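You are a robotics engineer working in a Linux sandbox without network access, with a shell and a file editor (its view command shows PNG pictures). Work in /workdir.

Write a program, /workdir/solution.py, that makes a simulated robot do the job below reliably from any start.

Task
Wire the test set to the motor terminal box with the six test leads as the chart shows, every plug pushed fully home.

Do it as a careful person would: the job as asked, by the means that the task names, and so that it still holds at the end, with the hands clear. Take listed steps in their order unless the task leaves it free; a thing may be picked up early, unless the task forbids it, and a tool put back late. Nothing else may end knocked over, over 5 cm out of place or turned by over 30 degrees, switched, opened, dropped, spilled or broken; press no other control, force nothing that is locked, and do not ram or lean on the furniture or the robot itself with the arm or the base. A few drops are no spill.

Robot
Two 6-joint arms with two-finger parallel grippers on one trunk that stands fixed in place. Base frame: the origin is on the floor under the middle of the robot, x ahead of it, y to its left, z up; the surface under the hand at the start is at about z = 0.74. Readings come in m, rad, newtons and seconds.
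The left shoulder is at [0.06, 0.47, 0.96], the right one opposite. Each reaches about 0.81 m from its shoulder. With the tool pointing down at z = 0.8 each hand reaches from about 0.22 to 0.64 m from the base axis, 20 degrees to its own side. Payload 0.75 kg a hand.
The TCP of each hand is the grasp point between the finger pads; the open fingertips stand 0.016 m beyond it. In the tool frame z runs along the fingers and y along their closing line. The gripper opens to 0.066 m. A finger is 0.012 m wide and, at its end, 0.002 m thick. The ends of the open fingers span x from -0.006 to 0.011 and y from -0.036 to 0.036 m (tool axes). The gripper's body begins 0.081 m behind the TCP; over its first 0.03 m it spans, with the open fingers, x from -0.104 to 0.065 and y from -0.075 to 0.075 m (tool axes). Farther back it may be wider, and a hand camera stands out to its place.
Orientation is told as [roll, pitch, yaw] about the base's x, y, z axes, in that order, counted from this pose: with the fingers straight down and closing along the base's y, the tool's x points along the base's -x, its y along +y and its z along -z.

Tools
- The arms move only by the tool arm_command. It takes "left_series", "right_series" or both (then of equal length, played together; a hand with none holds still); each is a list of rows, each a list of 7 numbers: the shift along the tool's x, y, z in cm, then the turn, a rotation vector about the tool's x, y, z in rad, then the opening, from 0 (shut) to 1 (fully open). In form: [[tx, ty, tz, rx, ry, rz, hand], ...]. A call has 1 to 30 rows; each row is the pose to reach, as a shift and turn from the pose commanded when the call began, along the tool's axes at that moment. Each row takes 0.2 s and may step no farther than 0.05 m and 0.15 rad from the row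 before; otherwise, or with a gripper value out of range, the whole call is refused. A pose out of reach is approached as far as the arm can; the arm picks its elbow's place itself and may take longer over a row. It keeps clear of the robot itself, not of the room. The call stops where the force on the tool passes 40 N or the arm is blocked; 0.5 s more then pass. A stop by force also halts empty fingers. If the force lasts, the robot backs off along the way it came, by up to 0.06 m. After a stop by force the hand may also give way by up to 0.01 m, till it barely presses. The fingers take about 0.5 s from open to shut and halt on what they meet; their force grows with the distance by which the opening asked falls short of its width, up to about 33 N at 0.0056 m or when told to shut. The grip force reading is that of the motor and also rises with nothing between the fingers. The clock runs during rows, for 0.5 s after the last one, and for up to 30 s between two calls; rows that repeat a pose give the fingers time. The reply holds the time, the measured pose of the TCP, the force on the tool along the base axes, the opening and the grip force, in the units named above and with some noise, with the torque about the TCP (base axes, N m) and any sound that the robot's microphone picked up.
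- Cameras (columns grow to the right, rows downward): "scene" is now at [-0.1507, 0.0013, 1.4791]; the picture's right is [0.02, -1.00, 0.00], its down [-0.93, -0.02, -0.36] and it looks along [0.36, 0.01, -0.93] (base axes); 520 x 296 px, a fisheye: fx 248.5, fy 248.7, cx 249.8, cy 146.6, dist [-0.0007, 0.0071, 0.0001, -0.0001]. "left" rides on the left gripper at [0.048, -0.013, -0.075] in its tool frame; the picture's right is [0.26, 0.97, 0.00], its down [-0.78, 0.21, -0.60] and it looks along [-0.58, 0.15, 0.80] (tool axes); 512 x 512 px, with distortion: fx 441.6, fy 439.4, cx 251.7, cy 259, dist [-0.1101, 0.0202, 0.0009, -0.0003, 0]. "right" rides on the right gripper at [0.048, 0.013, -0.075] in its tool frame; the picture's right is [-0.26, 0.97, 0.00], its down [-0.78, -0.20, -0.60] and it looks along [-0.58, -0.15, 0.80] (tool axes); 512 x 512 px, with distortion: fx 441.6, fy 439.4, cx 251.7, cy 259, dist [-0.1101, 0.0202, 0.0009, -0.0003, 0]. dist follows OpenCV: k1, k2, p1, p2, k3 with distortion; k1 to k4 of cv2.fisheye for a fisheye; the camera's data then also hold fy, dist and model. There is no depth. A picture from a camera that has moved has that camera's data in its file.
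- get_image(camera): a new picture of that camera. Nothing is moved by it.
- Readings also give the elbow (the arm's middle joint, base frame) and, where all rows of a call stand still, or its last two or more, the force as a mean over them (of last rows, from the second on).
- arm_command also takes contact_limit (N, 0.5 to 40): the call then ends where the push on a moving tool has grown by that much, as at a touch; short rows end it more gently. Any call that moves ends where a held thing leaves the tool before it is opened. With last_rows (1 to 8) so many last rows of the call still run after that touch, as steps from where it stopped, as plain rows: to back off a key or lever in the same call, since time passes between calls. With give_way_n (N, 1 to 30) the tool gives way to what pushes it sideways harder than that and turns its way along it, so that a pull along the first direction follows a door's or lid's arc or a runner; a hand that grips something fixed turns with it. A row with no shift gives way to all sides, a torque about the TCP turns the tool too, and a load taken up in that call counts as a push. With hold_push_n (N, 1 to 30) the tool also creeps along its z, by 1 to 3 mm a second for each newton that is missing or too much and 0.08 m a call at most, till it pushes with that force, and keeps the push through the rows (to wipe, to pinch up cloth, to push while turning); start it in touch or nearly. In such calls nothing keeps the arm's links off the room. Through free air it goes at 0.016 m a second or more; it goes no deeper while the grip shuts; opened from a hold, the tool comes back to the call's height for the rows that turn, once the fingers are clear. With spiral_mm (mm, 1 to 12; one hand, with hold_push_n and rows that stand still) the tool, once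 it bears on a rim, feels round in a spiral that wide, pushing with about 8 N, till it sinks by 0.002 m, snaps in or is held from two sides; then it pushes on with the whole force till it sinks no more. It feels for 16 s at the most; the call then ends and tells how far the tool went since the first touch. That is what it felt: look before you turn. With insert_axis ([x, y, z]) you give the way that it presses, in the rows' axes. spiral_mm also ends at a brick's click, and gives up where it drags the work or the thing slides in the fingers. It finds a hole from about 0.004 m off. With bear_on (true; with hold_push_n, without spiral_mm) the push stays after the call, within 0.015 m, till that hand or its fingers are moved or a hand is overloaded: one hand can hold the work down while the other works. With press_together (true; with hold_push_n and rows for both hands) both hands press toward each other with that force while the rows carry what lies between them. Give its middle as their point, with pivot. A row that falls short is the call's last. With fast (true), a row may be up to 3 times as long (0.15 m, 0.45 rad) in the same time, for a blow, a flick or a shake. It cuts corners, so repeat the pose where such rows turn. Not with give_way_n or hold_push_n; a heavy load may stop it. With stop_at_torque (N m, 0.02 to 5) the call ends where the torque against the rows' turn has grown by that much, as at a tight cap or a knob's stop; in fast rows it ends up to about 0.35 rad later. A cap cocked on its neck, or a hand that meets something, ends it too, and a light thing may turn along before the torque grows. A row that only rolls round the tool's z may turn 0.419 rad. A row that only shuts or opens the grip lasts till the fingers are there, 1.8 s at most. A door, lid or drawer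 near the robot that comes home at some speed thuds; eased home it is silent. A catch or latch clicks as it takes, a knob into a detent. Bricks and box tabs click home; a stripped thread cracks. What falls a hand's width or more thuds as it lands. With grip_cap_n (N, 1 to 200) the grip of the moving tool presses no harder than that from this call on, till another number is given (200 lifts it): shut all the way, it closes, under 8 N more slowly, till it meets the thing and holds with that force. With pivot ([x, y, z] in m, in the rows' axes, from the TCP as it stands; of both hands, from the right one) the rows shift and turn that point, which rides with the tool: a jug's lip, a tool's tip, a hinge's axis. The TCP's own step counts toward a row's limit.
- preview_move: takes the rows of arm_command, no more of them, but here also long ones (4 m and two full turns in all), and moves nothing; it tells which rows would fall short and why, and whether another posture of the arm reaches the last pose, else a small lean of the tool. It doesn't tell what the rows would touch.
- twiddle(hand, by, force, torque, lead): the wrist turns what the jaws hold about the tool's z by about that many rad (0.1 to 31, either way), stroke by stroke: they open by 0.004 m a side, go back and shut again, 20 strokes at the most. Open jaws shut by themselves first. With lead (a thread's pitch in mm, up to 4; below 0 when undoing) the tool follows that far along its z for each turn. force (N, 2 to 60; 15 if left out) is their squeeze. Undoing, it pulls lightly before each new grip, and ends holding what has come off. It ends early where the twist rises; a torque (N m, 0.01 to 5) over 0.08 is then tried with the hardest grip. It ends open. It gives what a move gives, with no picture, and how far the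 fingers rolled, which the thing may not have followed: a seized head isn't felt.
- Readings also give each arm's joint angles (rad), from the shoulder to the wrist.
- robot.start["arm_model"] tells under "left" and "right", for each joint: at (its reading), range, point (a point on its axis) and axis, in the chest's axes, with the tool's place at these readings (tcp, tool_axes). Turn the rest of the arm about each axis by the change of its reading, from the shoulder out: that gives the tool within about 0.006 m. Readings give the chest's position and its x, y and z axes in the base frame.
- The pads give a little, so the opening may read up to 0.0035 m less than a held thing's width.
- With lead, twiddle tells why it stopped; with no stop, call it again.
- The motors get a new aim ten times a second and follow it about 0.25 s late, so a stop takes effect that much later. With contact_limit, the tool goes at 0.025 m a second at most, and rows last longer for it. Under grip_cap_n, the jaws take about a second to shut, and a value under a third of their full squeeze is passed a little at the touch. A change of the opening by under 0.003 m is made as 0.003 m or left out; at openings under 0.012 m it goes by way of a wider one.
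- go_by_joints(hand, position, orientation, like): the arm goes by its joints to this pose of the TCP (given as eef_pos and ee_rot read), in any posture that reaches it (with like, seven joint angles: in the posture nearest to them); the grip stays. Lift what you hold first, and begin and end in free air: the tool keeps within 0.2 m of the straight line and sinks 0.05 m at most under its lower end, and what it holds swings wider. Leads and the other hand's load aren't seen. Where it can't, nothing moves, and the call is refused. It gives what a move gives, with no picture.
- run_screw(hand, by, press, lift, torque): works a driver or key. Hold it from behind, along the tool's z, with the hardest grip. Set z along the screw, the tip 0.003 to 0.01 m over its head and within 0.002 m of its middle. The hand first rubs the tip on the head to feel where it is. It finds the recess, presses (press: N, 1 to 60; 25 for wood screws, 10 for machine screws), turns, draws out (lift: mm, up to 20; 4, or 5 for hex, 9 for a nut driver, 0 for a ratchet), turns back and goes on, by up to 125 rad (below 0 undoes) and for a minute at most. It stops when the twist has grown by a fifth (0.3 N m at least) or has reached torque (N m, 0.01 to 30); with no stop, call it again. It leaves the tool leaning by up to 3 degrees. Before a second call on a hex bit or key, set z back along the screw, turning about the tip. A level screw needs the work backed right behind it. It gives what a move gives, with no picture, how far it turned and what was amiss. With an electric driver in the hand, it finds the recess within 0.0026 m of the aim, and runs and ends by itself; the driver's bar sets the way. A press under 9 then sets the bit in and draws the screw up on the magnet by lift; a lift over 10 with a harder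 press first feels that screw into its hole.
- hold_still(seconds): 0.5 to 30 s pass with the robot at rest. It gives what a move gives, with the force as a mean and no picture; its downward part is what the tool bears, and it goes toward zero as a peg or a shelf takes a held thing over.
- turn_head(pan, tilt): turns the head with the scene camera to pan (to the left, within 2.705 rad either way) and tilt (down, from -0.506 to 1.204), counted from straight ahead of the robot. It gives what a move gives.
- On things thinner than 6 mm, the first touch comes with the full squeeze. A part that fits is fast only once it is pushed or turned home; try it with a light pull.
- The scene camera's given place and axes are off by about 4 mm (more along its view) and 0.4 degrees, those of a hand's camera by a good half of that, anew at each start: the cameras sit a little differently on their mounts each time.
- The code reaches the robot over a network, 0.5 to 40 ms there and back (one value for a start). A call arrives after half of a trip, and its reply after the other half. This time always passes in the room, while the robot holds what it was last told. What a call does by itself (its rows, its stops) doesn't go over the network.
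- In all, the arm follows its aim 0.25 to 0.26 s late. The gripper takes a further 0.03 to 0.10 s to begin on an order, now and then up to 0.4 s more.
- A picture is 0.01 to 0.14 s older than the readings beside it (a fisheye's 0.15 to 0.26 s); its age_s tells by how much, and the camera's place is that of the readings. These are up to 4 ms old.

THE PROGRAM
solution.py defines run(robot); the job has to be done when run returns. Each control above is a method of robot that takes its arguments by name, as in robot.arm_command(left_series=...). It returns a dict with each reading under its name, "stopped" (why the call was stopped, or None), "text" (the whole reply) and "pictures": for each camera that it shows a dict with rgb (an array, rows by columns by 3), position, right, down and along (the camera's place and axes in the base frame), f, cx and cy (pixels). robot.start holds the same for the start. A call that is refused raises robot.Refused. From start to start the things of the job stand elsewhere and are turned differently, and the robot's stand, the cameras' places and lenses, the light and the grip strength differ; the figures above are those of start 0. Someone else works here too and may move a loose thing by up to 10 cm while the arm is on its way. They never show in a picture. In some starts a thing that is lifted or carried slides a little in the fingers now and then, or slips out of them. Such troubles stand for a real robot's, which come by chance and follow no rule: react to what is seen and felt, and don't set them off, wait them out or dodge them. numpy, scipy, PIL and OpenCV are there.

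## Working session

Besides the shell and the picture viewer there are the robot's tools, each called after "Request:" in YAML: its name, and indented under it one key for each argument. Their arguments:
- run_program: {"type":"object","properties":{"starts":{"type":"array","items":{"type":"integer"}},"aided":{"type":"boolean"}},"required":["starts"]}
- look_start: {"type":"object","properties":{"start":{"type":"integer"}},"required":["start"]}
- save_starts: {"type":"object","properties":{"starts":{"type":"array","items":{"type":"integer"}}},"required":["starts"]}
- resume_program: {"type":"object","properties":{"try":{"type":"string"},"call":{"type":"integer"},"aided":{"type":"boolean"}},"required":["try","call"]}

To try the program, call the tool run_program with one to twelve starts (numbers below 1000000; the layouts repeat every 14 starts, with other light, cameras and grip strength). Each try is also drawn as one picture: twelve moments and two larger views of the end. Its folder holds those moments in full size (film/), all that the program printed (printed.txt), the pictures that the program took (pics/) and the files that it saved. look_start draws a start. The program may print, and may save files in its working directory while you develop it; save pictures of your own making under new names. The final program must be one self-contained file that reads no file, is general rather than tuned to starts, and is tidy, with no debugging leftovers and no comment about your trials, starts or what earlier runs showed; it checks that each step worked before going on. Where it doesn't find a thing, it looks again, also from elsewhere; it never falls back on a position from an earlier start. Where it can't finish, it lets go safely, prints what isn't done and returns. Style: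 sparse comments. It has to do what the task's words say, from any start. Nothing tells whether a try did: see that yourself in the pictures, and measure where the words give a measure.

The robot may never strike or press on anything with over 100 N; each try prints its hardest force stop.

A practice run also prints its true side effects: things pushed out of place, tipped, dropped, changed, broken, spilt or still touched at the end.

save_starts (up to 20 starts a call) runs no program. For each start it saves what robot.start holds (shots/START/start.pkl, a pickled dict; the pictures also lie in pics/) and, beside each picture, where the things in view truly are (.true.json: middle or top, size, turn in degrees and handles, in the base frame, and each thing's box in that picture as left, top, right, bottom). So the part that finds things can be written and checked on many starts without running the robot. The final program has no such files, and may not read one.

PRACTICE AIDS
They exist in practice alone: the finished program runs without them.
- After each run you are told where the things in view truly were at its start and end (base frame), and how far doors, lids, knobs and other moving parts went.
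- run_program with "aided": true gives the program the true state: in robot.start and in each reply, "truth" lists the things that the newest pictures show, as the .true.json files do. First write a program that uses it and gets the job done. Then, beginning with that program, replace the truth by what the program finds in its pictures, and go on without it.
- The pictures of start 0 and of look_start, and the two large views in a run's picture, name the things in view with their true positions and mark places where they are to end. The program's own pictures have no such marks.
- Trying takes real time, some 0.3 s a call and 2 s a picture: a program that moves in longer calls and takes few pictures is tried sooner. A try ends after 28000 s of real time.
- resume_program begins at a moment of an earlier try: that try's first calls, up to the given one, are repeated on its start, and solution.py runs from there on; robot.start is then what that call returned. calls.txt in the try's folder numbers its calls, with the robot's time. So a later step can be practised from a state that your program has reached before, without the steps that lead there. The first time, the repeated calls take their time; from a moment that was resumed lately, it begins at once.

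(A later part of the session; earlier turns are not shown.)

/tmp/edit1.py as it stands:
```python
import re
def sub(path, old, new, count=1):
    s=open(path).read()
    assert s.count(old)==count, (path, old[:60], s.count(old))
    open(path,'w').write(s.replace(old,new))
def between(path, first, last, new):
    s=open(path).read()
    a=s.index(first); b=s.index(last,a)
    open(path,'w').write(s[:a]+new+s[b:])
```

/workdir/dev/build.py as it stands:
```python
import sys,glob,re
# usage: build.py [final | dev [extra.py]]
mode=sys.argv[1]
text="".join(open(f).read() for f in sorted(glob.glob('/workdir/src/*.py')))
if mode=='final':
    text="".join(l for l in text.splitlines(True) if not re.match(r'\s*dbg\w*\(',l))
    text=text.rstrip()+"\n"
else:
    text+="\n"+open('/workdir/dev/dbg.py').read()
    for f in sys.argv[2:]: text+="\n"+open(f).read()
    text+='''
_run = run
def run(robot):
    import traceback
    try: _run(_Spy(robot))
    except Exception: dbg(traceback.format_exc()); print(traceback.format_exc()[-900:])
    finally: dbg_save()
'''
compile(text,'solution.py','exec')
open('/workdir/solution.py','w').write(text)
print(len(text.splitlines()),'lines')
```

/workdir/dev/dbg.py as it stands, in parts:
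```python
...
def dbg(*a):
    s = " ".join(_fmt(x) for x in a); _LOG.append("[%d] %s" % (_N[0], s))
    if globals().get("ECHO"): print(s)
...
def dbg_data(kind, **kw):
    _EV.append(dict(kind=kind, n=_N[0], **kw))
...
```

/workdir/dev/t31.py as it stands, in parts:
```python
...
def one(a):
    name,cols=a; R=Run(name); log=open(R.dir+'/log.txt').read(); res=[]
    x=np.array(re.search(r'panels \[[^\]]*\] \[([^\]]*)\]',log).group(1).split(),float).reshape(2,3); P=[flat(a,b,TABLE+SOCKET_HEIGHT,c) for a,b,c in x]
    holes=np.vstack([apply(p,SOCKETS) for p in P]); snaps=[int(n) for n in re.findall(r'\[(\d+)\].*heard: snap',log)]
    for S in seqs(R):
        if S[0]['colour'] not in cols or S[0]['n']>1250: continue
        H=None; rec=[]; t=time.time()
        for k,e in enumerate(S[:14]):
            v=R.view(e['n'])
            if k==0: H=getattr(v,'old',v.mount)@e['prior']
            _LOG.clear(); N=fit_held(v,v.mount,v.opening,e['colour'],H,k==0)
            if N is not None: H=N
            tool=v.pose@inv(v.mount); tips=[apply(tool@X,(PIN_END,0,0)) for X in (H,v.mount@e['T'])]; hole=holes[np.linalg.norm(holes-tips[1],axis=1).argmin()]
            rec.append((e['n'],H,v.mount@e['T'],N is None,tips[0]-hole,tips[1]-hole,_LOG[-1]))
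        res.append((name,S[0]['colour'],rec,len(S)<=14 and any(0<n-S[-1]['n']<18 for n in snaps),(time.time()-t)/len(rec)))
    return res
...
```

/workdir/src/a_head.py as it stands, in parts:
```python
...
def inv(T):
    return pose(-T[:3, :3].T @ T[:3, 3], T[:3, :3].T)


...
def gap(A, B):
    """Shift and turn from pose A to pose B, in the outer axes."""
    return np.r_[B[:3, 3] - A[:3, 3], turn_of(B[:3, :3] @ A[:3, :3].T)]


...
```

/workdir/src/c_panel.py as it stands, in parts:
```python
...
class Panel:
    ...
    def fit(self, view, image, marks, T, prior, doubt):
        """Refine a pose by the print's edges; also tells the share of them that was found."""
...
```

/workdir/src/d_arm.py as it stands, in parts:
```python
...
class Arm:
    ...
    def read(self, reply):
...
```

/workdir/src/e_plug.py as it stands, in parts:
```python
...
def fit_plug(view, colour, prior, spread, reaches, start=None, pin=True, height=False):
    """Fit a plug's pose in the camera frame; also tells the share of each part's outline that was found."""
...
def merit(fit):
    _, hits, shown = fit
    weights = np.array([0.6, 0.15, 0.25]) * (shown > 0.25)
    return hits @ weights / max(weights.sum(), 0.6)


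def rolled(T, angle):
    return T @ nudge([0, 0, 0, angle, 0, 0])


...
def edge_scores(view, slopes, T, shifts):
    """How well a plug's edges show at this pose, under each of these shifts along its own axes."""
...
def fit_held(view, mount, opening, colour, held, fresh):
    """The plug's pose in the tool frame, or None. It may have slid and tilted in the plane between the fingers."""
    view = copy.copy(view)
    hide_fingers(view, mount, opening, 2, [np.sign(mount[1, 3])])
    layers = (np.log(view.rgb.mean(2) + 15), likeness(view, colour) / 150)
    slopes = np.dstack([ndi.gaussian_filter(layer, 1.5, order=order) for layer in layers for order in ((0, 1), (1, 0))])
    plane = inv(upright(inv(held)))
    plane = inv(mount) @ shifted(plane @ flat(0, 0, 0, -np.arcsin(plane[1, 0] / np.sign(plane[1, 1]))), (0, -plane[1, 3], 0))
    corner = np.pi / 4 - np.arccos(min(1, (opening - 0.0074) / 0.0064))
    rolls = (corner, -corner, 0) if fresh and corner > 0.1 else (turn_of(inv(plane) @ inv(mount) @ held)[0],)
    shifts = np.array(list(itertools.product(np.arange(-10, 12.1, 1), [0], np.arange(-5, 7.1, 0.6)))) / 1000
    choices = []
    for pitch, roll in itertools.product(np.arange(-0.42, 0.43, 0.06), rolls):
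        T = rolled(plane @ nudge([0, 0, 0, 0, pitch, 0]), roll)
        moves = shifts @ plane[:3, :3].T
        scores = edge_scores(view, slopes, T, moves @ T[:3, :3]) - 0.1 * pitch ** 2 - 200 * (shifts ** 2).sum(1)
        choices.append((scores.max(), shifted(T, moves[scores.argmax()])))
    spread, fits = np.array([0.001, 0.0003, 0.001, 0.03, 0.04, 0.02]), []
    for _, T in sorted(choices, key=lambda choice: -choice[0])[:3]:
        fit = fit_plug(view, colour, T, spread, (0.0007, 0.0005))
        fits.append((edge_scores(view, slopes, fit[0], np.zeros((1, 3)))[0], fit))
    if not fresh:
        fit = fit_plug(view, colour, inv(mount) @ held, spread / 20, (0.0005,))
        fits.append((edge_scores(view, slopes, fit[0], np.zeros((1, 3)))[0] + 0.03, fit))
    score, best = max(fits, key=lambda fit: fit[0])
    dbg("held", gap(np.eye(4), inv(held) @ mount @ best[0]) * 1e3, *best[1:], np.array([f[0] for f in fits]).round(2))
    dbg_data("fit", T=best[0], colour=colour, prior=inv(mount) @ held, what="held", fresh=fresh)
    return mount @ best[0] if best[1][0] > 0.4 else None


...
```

View /workdir/dev/v.png

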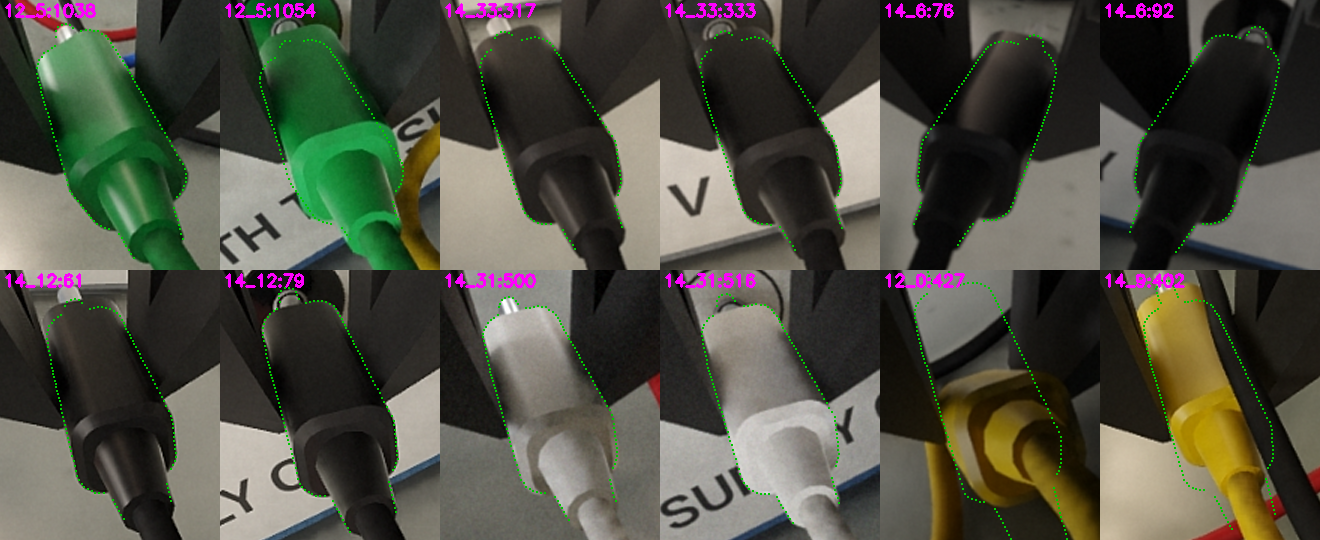

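```bash
cd /workdir && grep -n "def fit_held" -A28 /tmp/e_plug_v3.py
```

```text
204:def fit_held(view, mount, opening, colour, held, fresh):
205-    """The plug's pose in the tool frame, or None. Unless freshly taken, it has to move clearly to count as moved."""
206-    view = copy.copy(view)
207-    hide_fingers(view, mount, opening, 2, [np.sign(mount[1, 3])])
208-    prior, spread = inv(mount) @ held, np.array([0.003, 0.001, 0.002, 0.03, 0.08, 0.03])
209-    corner = np.pi / 4 - np.arccos(min(1, (opening - 0.0074) / 0.0064))
210-    rolls = (corner, -corner, 0) if fresh and corner > 0.1 else (0,)
211-    starts = [nudge([x / 1000, 0, z / 1000, 0, pitch, 0]) for pitch in (0, 0.25, -0.25) for x, z in ((0, 0), (5, 0), (-5, 0), (4, -4), (-4, 4))]
212-    best = max((best_fit((fit_plug(view, colour, rolled(prior, roll), spread, (0.003, 0.0015, 0.0007, 0.0005), rolled(prior @ start, roll))
213-                          for start in starts), 0.9 if fresh else 0.8) for roll in rolls), key=merit)
214-    if not fresh:
215-        same = fit_plug(view, colour, prior, np.r_[[0.0001] * 3, [0.002] * 3], (0.0005,))
216-        best = same if merit(same) > merit(best) - 0.07 else best
217-    dbg("held", gap(np.eye(4), inv(prior) @ best[0]) * 1e3, *best[1:])
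218-    dbg_data("fit", T=best[0], colour=colour, prior=prior, what="held", fresh=fresh)
219-    return mount @ best[0] if best[1][0] > 0.4 else None
220-
221-
222-def seated_depth(view, colour, seat):
223-    """How deep the pin is in its socket, or None if no such plug shows there."""
224-    prior, spread = inv(view.pose) @ seat, np.array([0.005, 0.0003, 0.0003, 0.3, 0.02, 0.02])
225-    T, hits, shown = best_fit((fit_plug(view, colour, rolled(prior, roll), spread, (0.003, 0.0015, 0.001, 0.0007), rolled(prior @ pose((-out, 0, 0)), roll), False)
226-                               for out in (0, 0.004, 0.008) for roll in (0, np.pi / 4)), 0.8)
227-    dbg("seat", gap(np.eye(4), inv(prior) @ T) * 1e3, hits, shown)
228-    dbg_data("fit", T=T, colour=colour, prior=prior, what="seat")
229-    return HOME + (inv(prior) @ T)[0, 3] if hits[0] > 0.4 and shown[0] > 0.5 else None
230-
231-
```

```bash
cd /workdir && cat > /tmp/e.py <<'EOF'
exec(open('/tmp/edit1.py').read())
between('src/e_plug.py','    spread, fits = np.array([0.001, 0.0003, 0.001, 0.03, 0.04, 0.02]), []','    dbg_data("fit", T=best[0], colour=colour, prior=inv(mount) @ held','''    starts = [T for _, T in sorted(choices, key=lambda choice: -choice[0])[:3]]
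    spread = np.array([0.001, 0.0003, 0.001, 0.03, 0.04, 0.02])
    fits = [fit_plug(view, colour, T, spread, (0.0007, 0.0005)) for T in starts]
    if colour != "white":
        fits += [fit_plug(view, colour, T, spread * (3, 1, 2, 1, 2, 1), (0.003, 0.0015, 0.0007, 0.0005)) for T in (*starts[:2], rolled(plane, rolls[0]))]
    if not fresh:
        fits.append(fit_plug(view, colour, inv(mount) @ held, spread / 20, (0.0005,)))
    rates = np.array([edge_scores(view, slopes, fit[0], np.zeros((1, 3)))[0] + (0.1 if colour == "white" else 0.4) * merit(fit) for fit in fits])
    rates[-1] += 0 if fresh else 0.035
    best = fits[rates.argmax()]
    dbg("held", gap(np.eye(4), inv(held) @ mount @ best[0]) * 1e3, *best[1:], rates.round(2).tolist())
''')
sub('dev/t31.py','for k,e in enumerate(S[:14]):','for k,e in enumerate(S[:14] if len(S)<5 else S[:2]+S[:14][-3::2]):')
EOF
python /tmp/e.py; time python dev/t31.py white,black,red,yellow,green,blue | grep -v "whi.*sp 0\.[0-5]"
```

```text
new n 216 spread [0.1 0.1 0.7 2.7] | in hole n 183 mean [0.11 0.24] abs [0.3 0.6 1. ] |y| [0.1 0.2 0.2 0.3]
old n 216 spread [ 0.2  0.4  1.9 12. ] | in hole n 183 mean [0.11 0.19] abs [0.3 0.6 1.4] |y| [0.1 0.3 2.1 3.7]
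none 2 time 0.73
12_start0 yel 427 427 -- sp 0.0 d 30.1 none 0 [-204.4   21.9  -50.4]
12_start0 yel 457 457 -- sp 0.0 d 6.6 none 1 [-190.3   20.2  -23.4]
12_start1 yel 623 649 -- sp 0.2 d 3.4 none 0 [5.6 0.  0.7]
12_start1 yel 774 792 -- sp 1.3 d 3.1 none 0 [ 5.6 -0.2  0.4]
12_start2 blu 694 710 ok sp 2.7 d 2.8 none 0 [6.1 0.2 0.5]
12_start3 bla 199 215 -- sp 0.8 d 3.9 none 0 [3.5 0.3 0.3]
12_start5 yel 772 772 -- sp 0.0 d 3.1 none 0 [-74.9   5.    2.5]
14_start10 whi 470 486 ok sp 0.6 d 9.6 none 0 [2.3 0.1 0.9]
14_start12 blu 700 716 -- sp 0.0 d 3.4 none 0 [ 1.5 -1.1  0.6]
14_start29 yel 481 505 ok sp 2.6 d 2.5 none 0 [ 4.9 -0.2  0.7]
14_start9 yel 402 402 -- sp 0.0 d 11.0 none 1 [-112.4  -25.3    0.4]
real	6m21.329s
user	11m41.307s
sys	0m36.544s
```

```bash
cd /workdir && python dev/build.py dev && time python dev/dry.py 6 11 2 2>&1 | tail -12
```

```text
1841 lines
6 mid 0.00 sim 780s cpu 14s: red BLA BLA RED red RED whi WHI WHI yel YEL YEL gre gre GRE GRE blu BLU BLU <== home 12>
11 mid 0.00 sim 865s cpu 23s: whi RED RED yel YEL YEL BLA BLA blu BLU BLU whi whi WHI WHI gre gre gre gre GRE gre GRE <== home 12>
2 mid -0.00 sim 900s cpu 22s: whi whi RED RED yel BLA BLA yel YEL YEL whi WHI WHI blu blu BLU blu BLU gre gre gre GRE gre GRE <== home 12>
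real	0m40.288s
user	1m3.965s
sys	0m0.184s
```

Request:
run_program:
  starts: [34,39,30,32,35,36,37,38,40,41,42,43]

```text
start 34: the program ran to its end; ended at 1118 s after 867 calls; force stops 1, the hardest at 57 N; side effects: none; picture: runs/015_start34/film.png
truly, at the start (base frame, m): blue test lead middle [0.345, 0.373, 0.743]; blue plug middle [0.486, 0.377, 0.746], turned -102.0 degrees; blue plug middle [0.471, 0.311, 0.746], turned -102.0 degrees; white test lead middle [0.329, 0.166, 0.743]; white plug middle [0.435, 0.25, 0.746], turned -64.0 degrees; white plug middle [0.465, 0.189, 0.746], turned -65.0 degrees; red test lead middle [0.357, 0.066, 0.743]; red plug middle [0.48, 0.137, 0.746], turned -75.0 degrees; red plug middle [0.498, 0.071, 0.746], turned -74.0 degrees; black test lead middle [0.302, 0.036, 0.744]; black plug middle [0.436, 0.008, 0.747], turned -110.0 degrees; black plug middle [0.406, -0.053, 0.746], turned -117.0 degrees; yellow test lead middle [0.294, -0.282, 0.743]; yellow plug middle [0.379, -0.169, 0.746], turned -51.0 degrees; yellow plug middle [0.422, -0.222, 0.746], turned -51.0 degrees; green test lead middle [0.402, -0.343, 0.743]
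truly, at the end (base frame, m): blue test lead middle [0.418, 0.0, 0.773]; blue plug middle [0.527, -0.154, 0.795], turned -90.0 degrees; white test lead middle [0.424, -0.075, 0.773]; white plug middle [0.527, 0.078, 0.795], turned -90.0 degrees; white plug middle [0.527, -0.23, 0.795], turned -90.0 degrees; red test lead middle [0.421, 0.073, 0.774]; red plug middle [0.527, -0.078, 0.795], turned -90.0 degrees; black test lead middle [0.41, -0.077, 0.763]; black plug middle [0.527, -0.192, 0.795], turned -90.0 degrees; yellow test lead middle [0.405, 0.073, 0.775]; yellow plug middle [0.527, -0.04, 0.795], turned -90.0 degrees; green test lead middle [0.409, -0.004, 0.767]; green plug middle [0.527, 0.116, 0.795], turned -90.0 degrees; green plug middle [0.527, -0.116, 0.795], turned -90.0 degrees

start 39: the program ran to its end; ended at 1007 s after 789 calls; force stops 0; side effects: none; picture: runs/015_start39/film.png
truly, at the start (base frame, m): blue test lead middle [0.284, 0.259, 0.743]; blue plug middle [0.416, 0.311, 0.746], turned -83.0 degrees; blue plug middle [0.424, 0.243, 0.746], turned -83.0 degrees; white test lead middle [0.477, 0.355, 0.743]; white plug middle [0.604, 0.303, 0.746], turned -126.0 degrees; white plug middle [0.563, 0.249, 0.746], turned -126.0 degrees; red test lead middle [0.311, 0.003, 0.743]; red plug middle [0.441, 0.062, 0.746], turned -80.0 degrees; red plug middle [0.45, -0.004, 0.746], turned -82.0 degrees; black test lead middle [0.317, -0.095, 0.745]; black plug middle [0.45, -0.112, 0.746], turned -115.0 degrees; black plug middle [0.415, -0.205, 0.746], turned -132.0 degrees; yellow test lead middle [0.349, -0.18, 0.743]; yellow plug middle [0.489, -0.161, 0.746], turned -103.0 degrees; yellow plug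 middle [0.48, -0.228, 0.746], turned -94.0 degrees; green test lead middle [0.428, -0.376, 0.743]
truly, at the end (base frame, m): blue test lead middle [0.418, -0.052, 0.77]; blue plug middle [0.527, 0.104, 0.795], turned -90.0 degrees; blue plug middle [0.527, -0.204, 0.795], turned -90.0 degrees; white test lead middle [0.447, -0.127, 0.792]; white plug middle [0.527, 0.028, 0.795], turned -90.0 degrees; white plug middle [0.527, -0.28, 0.795], turned -90.0 degrees; red test lead middle [0.42, 0.029, 0.766]; black test lead middle [0.418, -0.103, 0.764]; black plug middle [0.527, -0.01, 0.795], turned -90.0 degrees; yellow test lead middle [0.418, -0.009, 0.768]; yellow plug middle [0.527, -0.09, 0.795], turned -90.0 degrees; green test lead middle [0.411, -0.049, 0.77]; green plug middle [0.527, 0.066, 0.795], turned -91.0 degrees; green plug middle [0.527, -0.166, 0.795], turned -78.0 degrees

start 30: the program ran to its end; ended at 1089 s after 849 calls; force stops 0; side effects: none; picture: runs/015_start30/film.png
truly, at the start (base frame, m): blue test lead middle [0.436, 0.383, 0.743]; blue plug middle [0.566, 0.414, 0.746], turned -89.0 degrees; blue plug middle [0.579, 0.346, 0.746], turned -99.0 degrees; white test lead middle [0.365, 0.284, 0.743]; white plug middle [0.5, 0.261, 0.746], turned -117.0 degrees; white plug middle [0.471, 0.199, 0.746], turned -116.0 degrees; red test lead middle [0.296, 0.034, 0.743]; red plug middle [0.428, 0.083, 0.746], turned -83.0 degrees; red plug middle [0.436, 0.016, 0.746], turned -83.0 degrees; black test lead middle [0.299, -0.113, 0.743]; black plug middle [0.428, -0.069, 0.746], turned -85.0 degrees; black plug middle [0.434, -0.137, 0.746], turned -86.0 degrees; yellow test lead middle [0.339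, -0.211, 0.743]; yellow plug middle [0.479, -0.193, 0.746], turned -97.0 degrees; yellow plug middle [0.47, -0.261, 0.746], turned -97.0 degrees; green test lead middle [0.394, -0.353, 0.743]
truly, at the end (base frame, m): blue test lead middle [0.417, 0.005, 0.776]; blue plug middle [0.527, -0.154, 0.795], turned -90.0 degrees; white test lead middle [0.424, -0.074, 0.775]; white plug middle [0.527, 0.078, 0.795], turned -90.0 degrees; red test lead middle [0.42, 0.077, 0.766]; red plug middle [0.527, -0.078, 0.795], turned -90.0 degrees; black test lead middle [0.41, -0.076, 0.765]; black plug middle [0.527, 0.04, 0.795], turned -90.0 degrees; black plug middle [0.527, -0.192, 0.795], turned -90.0 degrees; yellow test lead middle [0.404, 0.074, 0.766]; yellow plug middle [0.527, -0.04, 0.795], turned -90.0 degrees; green test lead middle [0.408, 0.0, 0.769]; green plug middle [0.527, 0.116, 0.795], turned -90.0 degrees; green plug middle [0.527, -0.116, 0.795], turned -90.0 degrees

start 32: the program ran to its end; ended at 1735 s after 1600 calls; force stops 30, the hardest at 40 N; side effects: none; picture: runs/015_start32/film.png
truly, at the start (base frame, m): blue test lead middle [0.374, 0.438, 0.743]; blue plug middle [0.503, 0.495, 0.746], turned -80.0 degrees; blue plug middle [0.515, 0.427, 0.746], turned -80.0 degrees; white test lead middle [0.459, 0.386, 0.743]; white plug middle [0.584, 0.433, 0.746], turned -125.0 degrees; white plug middle [0.546, 0.377, 0.746], turned -125.0 degrees; red test lead middle [0.351, 0.292, 0.743]; red plug middle [0.484, 0.243, 0.746], turned -124.0 degrees; red plug middle [0.446, 0.187, 0.746], turned -124.0 degrees; black test lead middle [0.328, -0.047, 0.743]; black plug middle [0.426, 0.049, 0.746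], turned -59.0 degrees; black plug middle [0.46, -0.01, 0.746], turned -59.0 degrees; yellow test lead middle [0.271, -0.146, 0.743]; yellow plug middle [0.364, -0.04, 0.746], turned -55.0 degrees; yellow plug middle [0.403, -0.095, 0.746], turned -55.0 degrees; green test lead middle [0.257, -0.272, 0.743]
truly, at the end (base frame, m): blue test lead middle [0.398, 0.07, 0.755]; blue plug middle [0.496, 0.241, 0.746], turned -50.0 degrees; white test lead middle [0.474, 0.039, 0.791]; red test lead middle [0.42, 0.175, 0.765]; black test lead middle [0.466, 0.007, 0.788]; yellow test lead middle [0.506, 0.127, 0.791]; green test lead middle [0.407, 0.098, 0.768]; green plug middle [0.524, 0.216, 0.795], turned -90.0 degrees; hook-up chart middle [0.799, 0.35, 0.923], turned -89.0 degrees
self.verify(socket)
    ~~~~~~~~~~~^^^^^^^^
  File "solution.py", line 1721, in verify
    colour, panel, depth = self.wired[socket], self.panels[socket[0]], self.depth_from_above(socket)
                                                                       ~~~~~~~~~~~~~~~~~~~~~^^^^^^^^
  File "solution.py", line 1711, in depth_from_above
    view = self.inspect(apply(self.seat(socket), (0.005, 0, 0)), 0.24, swing, panel)
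  File "solution.py", line 1335, in inspect
    return self.look(arm, panel)
           ~~~~~~~~~^^^^^^^^^^^^
  File "solution.py", line 1234, in look
    view = arm.look()
  File "solution.py", line 643, in look
    reply = self.robot.get_image(camera=self.name)
  File "solution.py", line 1826, in g
    if _N[0] > globals().get("CAP", 1600): raise RuntimeError("call cap")
                                           ^^^^^^^^^^^^^^^^^^^^^^^^^^^^^^
RuntimeError: call cap

start 35: the program ran to its end; ended at 1070 s after 815 calls; force stops 0; side effects: none; picture: runs/015_start35/film.png
truly, at the start (base frame, m): blue test lead middle [0.437, 0.295, 0.744]; blue plug middle [0.56, 0.351, 0.746], turned -71.0 degrees; blue plug middle [0.582, 0.286, 0.746], turned -71.0 degrees; white test lead middle [0.379, 0.271, 0.743]; white plug middle [0.512, 0.239, 0.746], turned -118.0 degrees; white plug middle [0.48, 0.178, 0.746], turned -118.0 degrees; red test lead middle [0.352, -0.011, 0.742]; red plug middle [0.464, 0.046, 0.746], turned -60.0 degrees; red plug middle [0.498, -0.013, 0.746], turned -60.0 degrees; black test lead middle [0.285, -0.136, 0.745]; black plug middle [0.408, -0.075, 0.746], turned -78.0 degrees; black plug middle [0.422, -0.141, 0.746], turned -79.0 degrees; yellow test lead middle [0.275, -0.196, 0.743]; yellow plug middle [0.411, -0.23, 0.746], turned -113.0 degrees; yellow plug middle [0.38, -0.292, 0.746], turned -119.0 degrees; green test lead middle [0.446, -0.43, 0.743]
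truly, at the end (base frame, m): blue test lead middle [0.419, -0.045, 0.772]; blue plug middle [0.527, 0.104, 0.795], turned -90.0 degrees; white test lead middle [0.425, -0.125, 0.771]; white plug middle [0.527, 0.028, 0.795], turned -90.0 degrees; white plug middle [0.527, -0.28, 0.795], turned -90.0 degrees; red test lead middle [0.421, 0.032, 0.765]; black test lead middle [0.41, -0.125, 0.764]; black plug middle [0.527, -0.01, 0.795], turned -90.0 degrees; yellow test lead middle [0.405, 0.027, 0.765]; yellow plug middle [0.527, -0.09, 0.795], turned -90.0 degrees; green test lead middle [0.424, -0.05, 0.79]; green plug middle [0.526, 0.066, 0.795], turned 90.0 degrees; green plug middle [0.527, -0.166, 0.795], turned 90.0 degrees

start 36: the program ran to its end; ended at 965 s after 766 calls; force stops 0; side effects: none; picture: runs/015_start36/film.png
truly, at the start (base frame, m): blue test lead middle [0.327, 0.303, 0.743]; blue plug middle [0.463, 0.342, 0.746], turned -88.0 degrees; blue plug middle [0.466, 0.274, 0.746], turned -88.0 degrees; white test lead middle [0.314, 0.045, 0.743]; white plug middle [0.446, 0.083, 0.746], turned -88.0 degrees; white plug middle [0.448, 0.015, 0.746], turned -88.0 degrees; red test lead middle [0.346, 0.01, 0.743]; red plug middle [0.482, 0.049, 0.746], turned -89.0 degrees; red plug middle [0.484, -0.019, 0.746], turned -89.0 degrees; black test lead middle [0.31, -0.113, 0.743]; black plug middle [0.445, -0.095, 0.746], turned -97.0 degrees; black plug middle [0.437, -0.162, 0.746], turned -97.0 degrees; yellow test lead middle [0.263, -0.321, 0.743]; yellow plug middle [0.361, -0.221, 0.746], turned -58.0 degrees; yellow plug middle [0.389, -0.266, 0.746], turned -51.0 degrees; green test lead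 middle [0.381, -0.379, 0.743]
truly, at the end (base frame, m): blue test lead middle [0.417, -0.051, 0.771]; blue plug middle [0.526, 0.104, 0.795], turned -90.0 degrees; blue plug middle [0.527, -0.204, 0.795], turned -90.0 degrees; white test lead middle [0.426, -0.125, 0.767]; white plug middle [0.527, 0.028, 0.795], turned -90.0 degrees; red test lead middle [0.42, 0.027, 0.765]; black test lead middle [0.409, -0.125, 0.766]; black plug middle [0.527, -0.01, 0.795], turned -90.0 degrees; yellow test lead middle [0.404, 0.03, 0.767]; yellow plug middle [0.527, -0.09, 0.795], turned -90.0 degrees; green test lead middle [0.409, -0.052, 0.769]; green plug middle [0.527, 0.066, 0.795], turned -91.0 degrees; green plug middle [0.527, -0.166, 0.795], turned -90.0 degrees

start 37: the program ran to its end; ended at 1163 s after 888 calls; force stops 0; side effects: none; picture: runs/015_start37/film.png
truly, at the start (base frame, m): blue test lead middle [0.296, 0.216, 0.743]; blue plug middle [0.401, 0.298, 0.746], turned -73.0 degrees; blue plug middle [0.445, 0.234, 0.747], turned -67.0 degrees; white test lead middle [0.347, 0.195, 0.744]; white plug middle [0.48, 0.162, 0.746], turned -120.0 degrees; white plug middle [0.448, 0.102, 0.746], turned -117.0 degrees; red test lead middle [0.387, 0.039, 0.743]; red plug middle [0.473, -0.073, 0.746], turned -129.0 degrees; black test lead middle [0.279, -0.092, 0.744]; black plug middle [0.411, -0.13, 0.746], turned -120.0 degrees; black plug middle [0.376, -0.189, 0.746], turned -120.0 degrees; yellow test lead middle [0.327, -0.153, 0.743]; yellow plug middle [0.464, -0.189, 0.746], turned -118.0 degrees; yellow plug middle [0.431, -0.249, 0.746], turned -118.0 degrees; green test lead middle [0.364, -0.313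, 0.743]; green plug middle [0.497, -0.28, 0.746], turned -90.0 degrees
truly, at the end (base frame, m): blue test lead middle [0.44, -0.111, 0.773]; blue plug middle [0.526, 0.054, 0.795], turned -90.0 degrees; white test lead middle [0.424, -0.175, 0.773]; white plug middle [0.527, -0.022, 0.795], turned -90.0 degrees; white plug middle [0.527, -0.33, 0.795], turned -91.0 degrees; red test lead middle [0.422, -0.017, 0.766]; red plug middle [0.527, 0.13, 0.795], turned -90.0 degrees; red plug middle [0.527, -0.178, 0.795], turned -90.0 degrees; black test lead middle [0.411, -0.175, 0.764]; black plug middle [0.527, -0.06, 0.795], turned -90.0 degrees; black plug middle [0.527, -0.292, 0.795], turned -90.0 degrees; yellow test lead middle [0.444, -0.052, 0.778]; yellow plug middle [0.527, 0.092, 0.795], turned 90.0 degrees; yellow plug middle [0.527, -0.14, 0.795], turned 90.0 degrees; green test lead middle [0.408, -0.098, 0.772]; green plug middle [0.527, 0.016, 0.795], turned -90.0 degrees

start 38: the program ran to its end; ended at 1134 s after 876 calls; force stops 0; side effects: none; picture: runs/015_start38/film.png
truly, at the start (base frame, m): blue test lead middle [0.459, 0.425, 0.743]; blue plug middle [0.599, 0.444, 0.746], turned -69.0 degrees; white test lead middle [0.345, 0.288, 0.743]; white plug middle [0.48, 0.308, 0.746], turned -96.0 degrees; white plug middle [0.473, 0.241, 0.746], turned -96.0 degrees; red test lead middle [0.36, 0.155, 0.743]; red plug middle [0.499, 0.181, 0.746], turned -93.0 degrees; red plug middle [0.495, 0.113, 0.746], turned -93.0 degrees; black test lead middle [0.358, 0.013, 0.743]; black plug middle [0.495, 0.018, 0.746], turned -102.0 degrees; black plug middle [0.481, -0.049, 0.746], turned -104.0 degrees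; yellow test lead middle [0.36, -0.095, 0.743]; yellow plug middle [0.495, -0.136, 0.746], turned -121.0 degrees; yellow plug middle [0.46, -0.194, 0.746], turned -121.0 degrees; green test lead middle [0.369, -0.388, 0.743]; green plug middle [0.488, -0.32, 0.746], turned -75.0 degrees
truly, at the end (base frame, m): blue test lead middle [0.429, 0.044, 0.788]; blue plug middle [0.527, -0.104, 0.795], turned -26.0 degrees; white test lead middle [0.424, -0.025, 0.773]; white plug middle [0.527, 0.128, 0.795], turned -90.0 degrees; white plug middle [0.527, -0.18, 0.795], turned -90.0 degrees; red test lead middle [0.421, 0.129, 0.764]; red plug middle [0.527, -0.028, 0.795], turned -90.0 degrees; black test lead middle [0.42, 0.0, 0.764]; black plug middle [0.527, 0.09, 0.795], turned -90.0 degrees; black plug middle [0.527, -0.142, 0.795], turned -91.0 degrees; yellow test lead middle [0.432, 0.095, 0.769]; yellow plug middle [0.526, 0.01, 0.795], turned -90.0 degrees; green test lead middle [0.409, 0.046, 0.767]; green plug middle [0.527, 0.166, 0.795], turned -90.0 degrees; green plug middle [0.527, -0.066, 0.795], turned -90.0 degrees

start 40: the program ran to its end; ended at 1043 s after 818 calls; force stops 0; side effects: none; picture: runs/015_start40/film.png
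truly, at the start (base frame, m): blue test lead middle [0.385, 0.406, 0.743]; blue plug middle [0.521, 0.366, 0.746], turned -121.0 degrees; blue plug middle [0.486, 0.307, 0.746], turned -121.0 degrees; white test lead middle [0.303, 0.147, 0.743]; white plug middle [0.396, 0.248, 0.746], turned -57.0 degrees; white plug middle [0.433, 0.191, 0.746], turned -57.0 degrees; red test lead middle [0.337, 0.006, 0.743]; red plug middle [0.478, 0.003, 0.746], turned -77.0 degrees; black test lead middle [0.348, -0.154, 0.743]; black plug middle [0.456, -0.07, 0.746], turned -66.0 degrees; black plug middle [0.482, -0.133, 0.746], turned -67.0 degrees; yellow test lead middle [0.289, -0.258, 0.743]; yellow plug middle [0.415, -0.215, 0.746], turned -84.0 degrees; yellow plug middle [0.436, -0.273, 0.746], turned -85.0 degrees; green test lead middle [0.39, -0.43, 0.743]; green plug middle [0.491, -0.339, 0.746], turned -62.0 degrees
truly, at the end (base frame, m): blue test lead middle [0.418, 0.002, 0.77]; white test lead middle [0.425, -0.076, 0.77]; white plug middle [0.527, 0.078, 0.795], turned -90.0 degrees; white plug middle [0.527, -0.23, 0.795], turned -90.0 degrees; red test lead middle [0.42, 0.076, 0.765]; red plug middle [0.527, -0.078, 0.795], turned -90.0 degrees; black test lead middle [0.421, -0.077, 0.758]; black plug middle [0.526, 0.04, 0.795], turned -90.0 degrees; black plug middle [0.527, -0.192, 0.795], turned -90.0 degrees; yellow test lead middle [0.404, 0.075, 0.766]; yellow plug middle [0.527, -0.04, 0.795], turned -90.0 degrees; green test lead middle [0.409, -0.001, 0.768]; green plug middle [0.527, 0.116, 0.795], turned -90.0 degrees; green plug middle [0.527, -0.116, 0.795], turned -90.0 degrees

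start 41: the program ran to its end; ended at 1191 s after 885 calls; force stops 1, the hardest at 48 N; side effects: none; picture: runs/015_start41/film.png
truly, at the start (base frame, m): blue test lead middle [0.362, 0.439, 0.743]; blue plug middle [0.493, 0.491, 0.746], turned -82.0 degrees; blue plug middle [0.502, 0.423, 0.746], turned -82.0 degrees; white test lead middle [0.372, 0.287, 0.747]; white plug middle [0.499, 0.332, 0.746], turned -83.0 degrees; white plug middle [0.508, 0.265, 0.746], turned -83.0 degrees; red test lead middle [0.29, 0.233, 0.743]; red plug middle [0.431, 0.242, 0.746], turned -100.0 degrees; red plug middle [0.419, 0.175, 0.746], turned -100.0 degrees; black test lead middle [0.277, -0.015, 0.744]; black plug middle [0.38, 0.073, 0.746], turned -63.0 degrees; black plug middle [0.411, 0.014, 0.746], turned -66.0 degrees; yellow test lead middle [0.278, -0.07, 0.744]; yellow plug middle [0.417, -0.053, 0.746], turned -93.0 degrees; yellow plug middle [0.411, -0.12, 0.746], turned -104.0 degrees; green test lead middle [0.359, -0.13, 0.743]
truly, at the end (base frame, m): blue test lead middle [0.417, 0.101, 0.777]; blue plug middle [0.527, -0.054, 0.795], turned -90.0 degrees; white test lead middle [0.435, 0.044, 0.781]; red test lead middle [0.427, 0.156, 0.776]; red plug middle [0.527, 0.022, 0.795], turned -90.0 degrees; black test lead middle [0.416, 0.032, 0.759]; black plug middle [0.527, -0.092, 0.795], turned -90.0 degrees; yellow test lead middle [0.43, 0.147, 0.769]; yellow plug middle [0.527, 0.06, 0.795], turned 89.0 degrees; green test lead middle [0.414, 0.082, 0.768]; green plug middle [0.527, -0.016, 0.795], turned -90.0 degrees

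start 42: the program ran to its end; ended at 1082 s after 829 calls; force stops 0; side effects: none; picture: runs/015_start42/film.png
truly, at the start (base frame, m): blue test lead middle [0.419, 0.464, 0.743]; white test lead middle [0.389, 0.308, 0.743]; white plug middle [0.515, 0.254, 0.746], turned -128.0 degrees; white plug middle [0.474, 0.2, 0.746], turned -127.0 degrees; red test lead middle [0.358, 0.106, 0.743]; red plug middle [0.498, 0.088, 0.746], turned -111.0 degrees; red plug middle [0.474, 0.025, 0.746], turned -111.0 degrees; black test lead middle [0.294, -0.044, 0.743]; black plug middle [0.43, -0.025, 0.746], turned -96.0 degrees; black plug middle [0.423, -0.092, 0.746], turned -96.0 degrees; yellow test lead middle [0.36, -0.27, 0.743]; yellow plug middle [0.468, -0.179, 0.746], turned -64.0 degrees; yellow plug middle [0.498, -0.24, 0.746], turned -64.0 degrees; green test lead middle [0.387, -0.379, 0.743]; green plug middle [0.503, -0.306, 0.746], turned -72.0 degrees
truly, at the end (base frame, m): blue test lead middle [0.443, 0.002, 0.793]; blue plug middle [0.527, -0.154, 0.795], turned -90.0 degrees; white test lead middle [0.424, -0.075, 0.773]; white plug middle [0.527, 0.078, 0.795], turned -90.0 degrees; red test lead middle [0.42, 0.076, 0.765]; red plug middle [0.527, -0.078, 0.795], turned -91.0 degrees; black test lead middle [0.41, -0.077, 0.763]; black plug middle [0.527, 0.04, 0.795], turned -90.0 degrees; black plug middle [0.527, -0.192, 0.795], turned -90.0 degrees; yellow test lead middle [0.404, 0.074, 0.765]; yellow plug middle [0.527, -0.04, 0.795], turned -90.0 degrees; green test lead middle [0.41, -0.008, 0.768]; green plug middle [0.527, 0.116, 0.795], turned -90.0 degrees; green plug middle [0.527, -0.116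, 0.795], turned -90.0 degrees

start 43: the program ran to its end; ended at 1124 s after 867 calls; force stops 0; side effects: none; picture: runs/015_start43/film.png
truly, at the start (base frame, m): blue test lead middle [0.357, 0.414, 0.743]; blue plug middle [0.464, 0.322, 0.746], turned -117.0 degrees; white test lead middle [0.302, 0.255, 0.743]; white plug middle [0.438, 0.27, 0.746], turned -98.0 degrees; white plug middle [0.428, 0.202, 0.746], turned -98.0 degrees; red test lead middle [0.3, 0.006, 0.743]; red plug middle [0.411, 0.094, 0.746], turned -65.0 degrees; red plug middle [0.439, 0.032, 0.746], turned -66.0 degrees; black test lead middle [0.355, -0.119, 0.743]; black plug middle [0.479, -0.058, 0.746], turned -79.0 degrees; black plug middle [0.49, -0.125, 0.746], turned -75.0 degrees; yellow test lead middle [0.307, -0.173, 0.744]; yellow plug middle [0.44, -0.196, 0.747], turned -107.0 degrees; yellow plug middle [0.421, -0.266, 0.746], turned -118.0 degrees; green test lead middle [0.443, -0.352, 0.743]; green plug middle [0.577, -0.323, 0.746], turned -92.0 degrees
truly, at the end (base frame, m): blue test lead middle [0.418, 0.0, 0.771]; blue plug middle [0.527, -0.154, 0.795], turned -90.0 degrees; white test lead middle [0.425, -0.075, 0.772]; white plug middle [0.527, 0.078, 0.795], turned -90.0 degrees; red test lead middle [0.42, 0.077, 0.766]; red plug middle [0.527, -0.078, 0.795], turned -90.0 degrees; black test lead middle [0.41, -0.075, 0.764]; black plug middle [0.527, -0.192, 0.795], turned -90.0 degrees; yellow test lead middle [0.404, 0.074, 0.766]; yellow plug middle [0.527, -0.04, 0.795], turned -90.0 degrees; green test lead middle [0.409, -0.005, 0.77]; green plug middle [0.527, -0.116, 0.795], turned -90.0 degrees
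```

```bash
cd /workdir && python dev/ov.py 015 2>&1 | cut -c1-420; tail -qn2 runs/015_start*/printed.txt | cut -c1-150 | head
```

```text
30 : whiL whiL REDl =17.5 redL REDr =17.2 yelR BLAr =16.5 BLAr =17.4 yelR YELr =17.4 YELl =17.2 whiL WHIl =15.8 WHIr =17.4 greR greR greR GREr =17.0 greR GREl =17.8 bluL bluL BLUl =17.8 bluL BLUr =16.9 c17.2 c17.3 c17. c17.4 c16.6 c17.5 c18.5 c17.1 c17.4 c16.6 c17.5 c17. HOME12

32 : yelR BLAl =16.3 BLAr =17.7 yelR yelR YELl =17.0 YELr STOP@276 =17.2 REDl =17.1 REDl =16.6 greR GREr =16.8 GREl STOP@472 STOP@474 ~14.0 ~14.1 STOP@512 ~14.1 STOP@534 ~14.0 whiL whiL WHIl =16.2 whiL WHIr =18.9 bluL bluL BLUl STOP@774 STOP@778 ~14.1 ~14.1 STOP@818 ~14.3 STOP@840 ~14.3 BLUl =17.6 c16.3 c17.2 c14.2/14.3/14.2 STOP@917 ~14.2 STOP@937 ~14.1 STOP@957 ~14.1 STOP@977 ~14.1 c13.7/13.7/13.7 STOP@1011 ~14.3 S

34 : redL BLAl =15.8 BLAr =17.7 REDl =17.5 redL REDr =17.9 whiL <273 left hand met something> yelR YELr =17.6 YELl =17.7 greR whiL STOP@426 <426 left hand met something> STOP@427 whiL STOP@443 <443 left hand met something> STOP@444 whiL STOP@468 <468 left hand met something> whiL WHIl =17.0 WHIr =18.5 greR greR GREr =17.6 GREl =17.6 bluL BLUl =17.4 bluL BLUr =17.6 c16.7 c16.8 c17.2 c17.4 c16.7 c16.4 c18.4 c17.3 c17.6

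35 : whiL REDl =18.0 REDr =17.9 yelR BLAr =17.3 BLAr =17.6 whiL whiL WHIl =17.2 WHIr =16.1 yelR YELr =17.2 YELl =17.8 bluL bluL BLUl =18.0 bluL BLUr =17.9 greR greR greR GREr =17.9 GREr STOP@770 =16.2 c17.3 c17.2 c16.8 c16./16.2/16.1 c13.4/18./17. c17.4 c17.1 c17.4 c17.5 c17.4 c17.4 c16.4 HOME12

36 : blaR REDl <77 red plug sits askew in fingers> REDl =17.2 REDr =17.9 blaR WHIl =16.7 WHIr =16.9 BLAr =16.7 BLAr =17.2 yelR YELr =16.4 YELl =17.3 bluL BLUl =15.6 bluL BLUr =17.6 greR GREr =17.8 greR GREl =17.5 c17.2 c17.1 c15.7/15.9/15.8 c17.2 c16.5 c17.1 c16.3 c17.2 c17.3 c17.3 c17.4 c16.8 HOME12

37 : yelR whiL whiL REDl =17.4 REDr =17.8 greR BLAr =17.7 BLAr =17.7 whiL YELr =17.4 yelR <375 yellow plug is no longer seen in fingers> yelR YELl =17.2 greR greR whiL WHIl =16.5 WHIr =19.0 greR GREr =18.0 GREr =17.4 bluR <744 fingers did not close on blue plug alone> bluL BLUl =16.5 BLUr =17.9 c16.9 c16.8 c16./16./15.6 c17.6 c16.7 c17.3 c16.3 c17.2 c17.3 c17.5 c17.5 c16.8 HOME12

38 : redL yelR BLAl =16.7 BLAr =17.8 whiL REDl =16.3 REDl =17.6 whiL yelR YELr STOP@369 =16.4 YELl ~14.0 =16.5 whiL WHIl =16.7 WHIr =17.9 greR greR GREr =17.9 GREl =17.2 bluL bluL bluL BLUl =17.4 bluL BLUr =17.2 c16./16.2/16. c16.2/16.4/16.3 c17.2 c17.4 c16.7 c17.4 c16.3 c17.6 c17.6 c17.5 c17.6 c16.8 HOME12

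39 : yelR blaR REDl =17.3 REDr =17.6 yelR BLAr =17.1 BLAr =17.1 yelR YELr =17.6 YELl =18.0 bluL BLUl =17.4 BLUr =17.3 whiL whiL WHIl =16.5 WHIr =19.9 greR greR greR GREr =17.4 GREr STOP@752 =17.2 c16.6 c17.2 c16.8 c17.3 c16.8 c17.4 c17.3 c17.4 c17.5 c17.2 c17.3 c17. HOME12

40 : BLAr =15.6 BLAr =17.2 whiL REDl =16.5 REDl <194 fingers did not close on red plug alone> redR REDr =17.4 whiL WHIl =16.7 WHIr =16.6 yelR YELr =17.0 YELl =17.0 bluL bluL BLUl =17.0 bluL BLUr =17.4 greR greR greR GREr =17.7 greR GREl =17.0 c16.4 c17.1 c17.1 c17.2 c16.6 c15.8/16./15.9 c17.9 c17.2 c17.5 c17.3 c17.5 c16.7 HOME12

41 : yelR greR BLAl <102 black plug sits askew in fingers> BLAl =17.2 BLAr =17.8 whiL <206 left hand met something> whiL STOP@227 <227 left hand met something> yelR YELr =16.8 YELl =16.9 REDl =16.1 REDl STOP@391 <391 left hand met something> REDl =17.6 greR GREr <474 right hand met something> GREr =16.4 GREl =18.0 whiL STOP@570 <570 left hand met something> whiL WHIl =16.7 whiL <645 white plug is not where it was> wh

42 : redL yelR BLAl =17.1 BLAr =17.3 whiL whiL REDl =16.7 REDl STOP@292 =17.7 whiL yelR YELr =17.3 YELl =16.5 whiL WHIl =16.2 WHIr =17.2 greR greR GREr =17.5 GREl =17.2 bluL bluL BLUl =17.6 BLUr =17.2 c16.6 c16.7 c17.2 c17. c15.8/14.9/15.9 c17.3 c18.2 c17.1 c17.4 c17.4 c17. c17. HOME12

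43 : whiL blaR REDl =17.3 redL redL REDr =17.7 yelR BLAl =17.3 BLAr =17.4 whiL WHIl =17.4 WHIr =18.2 yelR YELr =17.5 YELl =16.5 bluL BLUl =17.6 bluL BLUr =17.2 greR greR GREr =17.7 greR GREl =16.3 c17. c16.1/16.1/16.2 c17.1 c16.1/16.2/16.3 c16.7 c17.1 c17.6 c17.3 c17.5 c16.9 c17.6 c16.9 HOME12

RuntimeError: call cap
```

```bash
cd /workdir && python dev/t36.py 015_start32 470 520 | cut -c1-130; python dev/t36.py 015_start32 770 790 | cut -c1-130; grep "STOP\|stopped" runs/015_start32/log.txt | head -5 | cut -c1-260; python dev/ov.py 015 32 | cut -c400-1200
```

```text
478 green (0, 3) False 0.01402 left
    0 0 pos [-36.2  -0.1  11.7] yaw 0.2 roll 0.0 lean 29.3 [-9.42  4.45  2.4 ] 
    7 9.654 pos [-31.7   0.2  11.6] yaw -0.3 roll 0.3 lean 29.5 [-10.17   3.21   1.44] 
    13 12.55 pos [-28.8   0.2  11.6] yaw -0.2 roll -0.0 lean 29.5 [-18.05   4.16   0.62] 
    18 13.9 pos [-27.4   0.   11.8] yaw -0.0 roll 0.2 lean 29.2 [-25.97   5.3    2.7 ] 
    22 14.2 pos [-27.1  -0.1  11.8] yaw 0.2 roll 0.1 lean 29.2 [-30.55   5.77   3.03] 
    25 14.23 pos [-27.    0.1  11.9] yaw -0.1 roll 0.3 lean 29.0 [-35.86   8.24   3.01] 
    28 14.34 pos [-26.9  -0.1  11.9] yaw 0.3 roll 0.0 lean 29.0 [-38.24   8.64   2.89] 
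    31 13.91 pos [-27.3  -0.5  11.7] yaw 0.9 roll -0.3 lean 28.7 [-39.78   6.27   2.18] STOP
    34 14.05 pos [-27.2  -0.5  11.5] yaw 0.8 roll -0.1 lean 28.8 [-36.04   4.72   0.56] STOP
498 green (0, 3) False 0.01406 left
    0 0 pos [-27.5  -0.8  11.6] yaw 0.6 roll 0.1 lean 28.5 [-0.89  0.49  0.38] 
    7 14.61 pos [-27.3  -0.5  11.8] yaw 0.1 roll 0.6 lean 28.2 [-23.72   8.94   7.29] 
    13 14.99 pos [-26.9  -0.8  11.8] yaw 0.7 roll 0.5 lean 27.9 [-29.65   9.08   8.7 ] 
    18 15.12 pos [-26.7  -0.8  11.8] yaw 0.7 roll 0.5 lean 27.8 [-27.87   5.66   7.48] 
    22 15.36 pos [-26.5  -0.9  11.8] yaw 0.9 roll 0.5 lean 27.9 [-25.37   1.51   5.4 ] 
    25 15.55 pos [-26.3  -0.8  11.8] yaw 1.1 roll 0.4 lean 28.0 [-31.63   4.8    2.16] 
    28 15.69 pos [-26.2  -0.8  11.8] yaw 1.0 roll 0.4 lean 28.0 [-31.56   2.87  -0.02] 
    31 15.77 pos [-26.1  -0.7  11.7] yaw 0.8 roll 0.4 lean 28.1 [-30.02  -0.6    1.5 ] 
    34 15.71 pos [-26.2  -0.7  11.7] yaw 0.8 roll 0.3 lean 28.1 [-33.13   0.37   3.2 ] 
518 green (0, 3) False 0.01413 left
    0 0 pos [-26.8  -1.1  11.3] yaw 0.6 roll 0.4 lean 27.8 [-0.89 -0.13  0.28] 
    7 14.25 pos [-26.7  -0.6  11.6] yaw 0.1 roll 1.0 lean 27.3 [-23.8    8.54   5.88] 
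    13 14.87 pos [-26.1  -0.8  11.5] yaw 0.5 roll 0.8 lean 27.2 [-29.55   9.43   7.19] 
    18 14.93 pos [-26.   -0.7  11.5] yaw 0.3 roll 0.9 lean 27.2 [-27.46   4.56   6.83] 
    22 15.23 pos [-25.7  -0.8  11.6] yaw 0.8 roll 0.6 lean 27.2 [-28.62   3.38   6.57] 
    25 15.41 pos [-25.6  -0.8  11.4] yaw 0.9 roll 0.5 lean 27.3 [-30.97   2.58   6.38] 
    28 15.45 pos [-25.5  -0.7  11.4] yaw 0.8 roll 0.6 lean 27.3 [-33.92   3.13   6.19] 
    31 14.77 pos [-26.1  -0.8  11.2] yaw 0.8 roll 0.6 lean 27.0 [-38.25   4.98   5.39] STOP
    34 15.65 pos [-25.3  -0.5  11.5] yaw 0.6 roll 0.5 lean 27.4 [-31.95   0.37   1.96] 
784 blue (0, 2) False 0.01414 left
    0 0 pos [-31.1   0.   11.4] yaw 0.1 roll -0.1 lean 25.1 [-9.67  2.76  2.13] 
    7 6.451 pos [-28.6  -0.1  11.4] yaw 0.2 roll -0.1 lean 25.1 [-15.26   3.48   0.9 ] 
    13 10.48 pos [-24.5   0.1  11.5] yaw 0.0 roll -0.2 lean 25.0 [-17.71   2.88  -1.48] 
    18 12.29 pos [-22.7  -0.1  11.5] yaw 0.3 roll -0.2 lean 24.9 [-26.16   4.72  -0.22] 
    22 13.63 pos [-21.4  -0.   11.6] yaw 0.2 roll -0.2 lean 24.8 [-32.9    6.22   1.58] 
    25 14.02 pos [-20.9  -0.2  11.6] yaw 0.4 roll 0.1 lean 24.7 [-38.39   7.12   2.73] STOP
    28 14.35 pos [-20.6  -0.1  11.6] yaw 0.4 roll -0.2 lean 24.5 [-33.22   3.47   0.51] 
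    31 14.67 pos [-20.3  -0.3  11.5] yaw 0.5 roll -0.1 lean 24.5 [0.  0.2 2.7] STOP
    34 14.59 pos [-20.4  -0.2  11.5] yaw 0.6 roll -0.3 lean 24.7 [-35.2    2.9   -1.14] 
[276]   mv right [517.1  54.4 805.6] q [0.92, 1.08, 0.81, -0.41, 0.67, 1.21] lag [ 78.1 -56.   35.1] F [-28.1 -11.7   1.1] op 0.0118 stopped in row 4 (right hand): the arm was blocked; the commanded pose is now the measured one heard: snap stops so far: 1 stop
[472]   mv left [511.4 216.3 807.3] q [0.61, 0.57, 1.72, -0.57, 0.54, 1.1] lag [52.9 28.8 38.1] F [-39.8   6.3   2.2] op 0.0118 stopped in row 4 (left hand): the force on the tool passed its limit at 40 N (the readings are from after the stop); the commanded p
[474]   mv left [512.1 215.7 806.7] q [0.61, 0.57, 1.71, -0.58, 0.54, 1.11] lag [55.7 32.  41.2] F [-36.    4.7   0.6] op 0.0118 stopped in row 4 (left hand): the force on the tool passed its limit at 40 N (the readings are from after the stop); the commanded 
[512]   mv left [512.3 215.8 807. ] q [0.6, 0.59, 1.68, -0.5, 0.58, 1.02] lag [49.2 31.4 33.7] F [-38.2   5.    5.4] op 0.0118 stopped in row 4 (left hand): the force on the tool passed its limit at 40 N (the readings are from after the stop); the commanded po
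[534]   mv left [513.  216.1 806.9] q [0.6, 0.59, 1.67, -0.48, 0.6, 0.99] lag [53.8 34.  41.6] F [-39.    4.6   2.3] op 0.0118 stopped in row 4 (left hand): the force on the tool passed its limit at 40 N (the readings are from after the stop); the commanded po
3.7 STOP@1011 ~14.3 STOP@1031 ~14.2 STOP@1049 ~14.2 STOP@1071 ~14.4 c16.9 c16.5 c17.5 c18.8 c17.5 c17.4 c17.3 c16.5 HOME10 c16.3 c17.2 c13.9/14.1/14. STOP@1129 ~14.0 ~14.4 ~14.3 ~14.4 c14.1/14.2/14.2 STOP@1223 ~14.2 STOP@1243 ~14.1 ~14.2 STOP@1281 ~14.2 c16.7 c16.6 c18.2 c17.5 c17.5 c17.4 c17.3 c16.7 HOME10 c16.3 c17.1 c14.3/14.4/14.3 STOP@1339 STOP@1341 ~14.4 STOP@1357 STOP@1361 ~14.6 STOP@1379 ~13.9 STOP@1401 ~14.3 c14.1/14.2/14.2 STOP@1435 ~14.1 ~14.2 ~14.1 STOP@1495 ~14.1 c16.8 c16.6 c18.5 c17.6 c17.5 c17.4 c17.3 c16.6 HOME10 c16.3 c17.1 c14.3/14.5/14.4 STOP@1555 ~14.2 STOP@1573 ~14.4 ~None if _N[0] > globals().get("CAP", 1600): raise RuntimeError("call cap") RuntimeError: call cap
```

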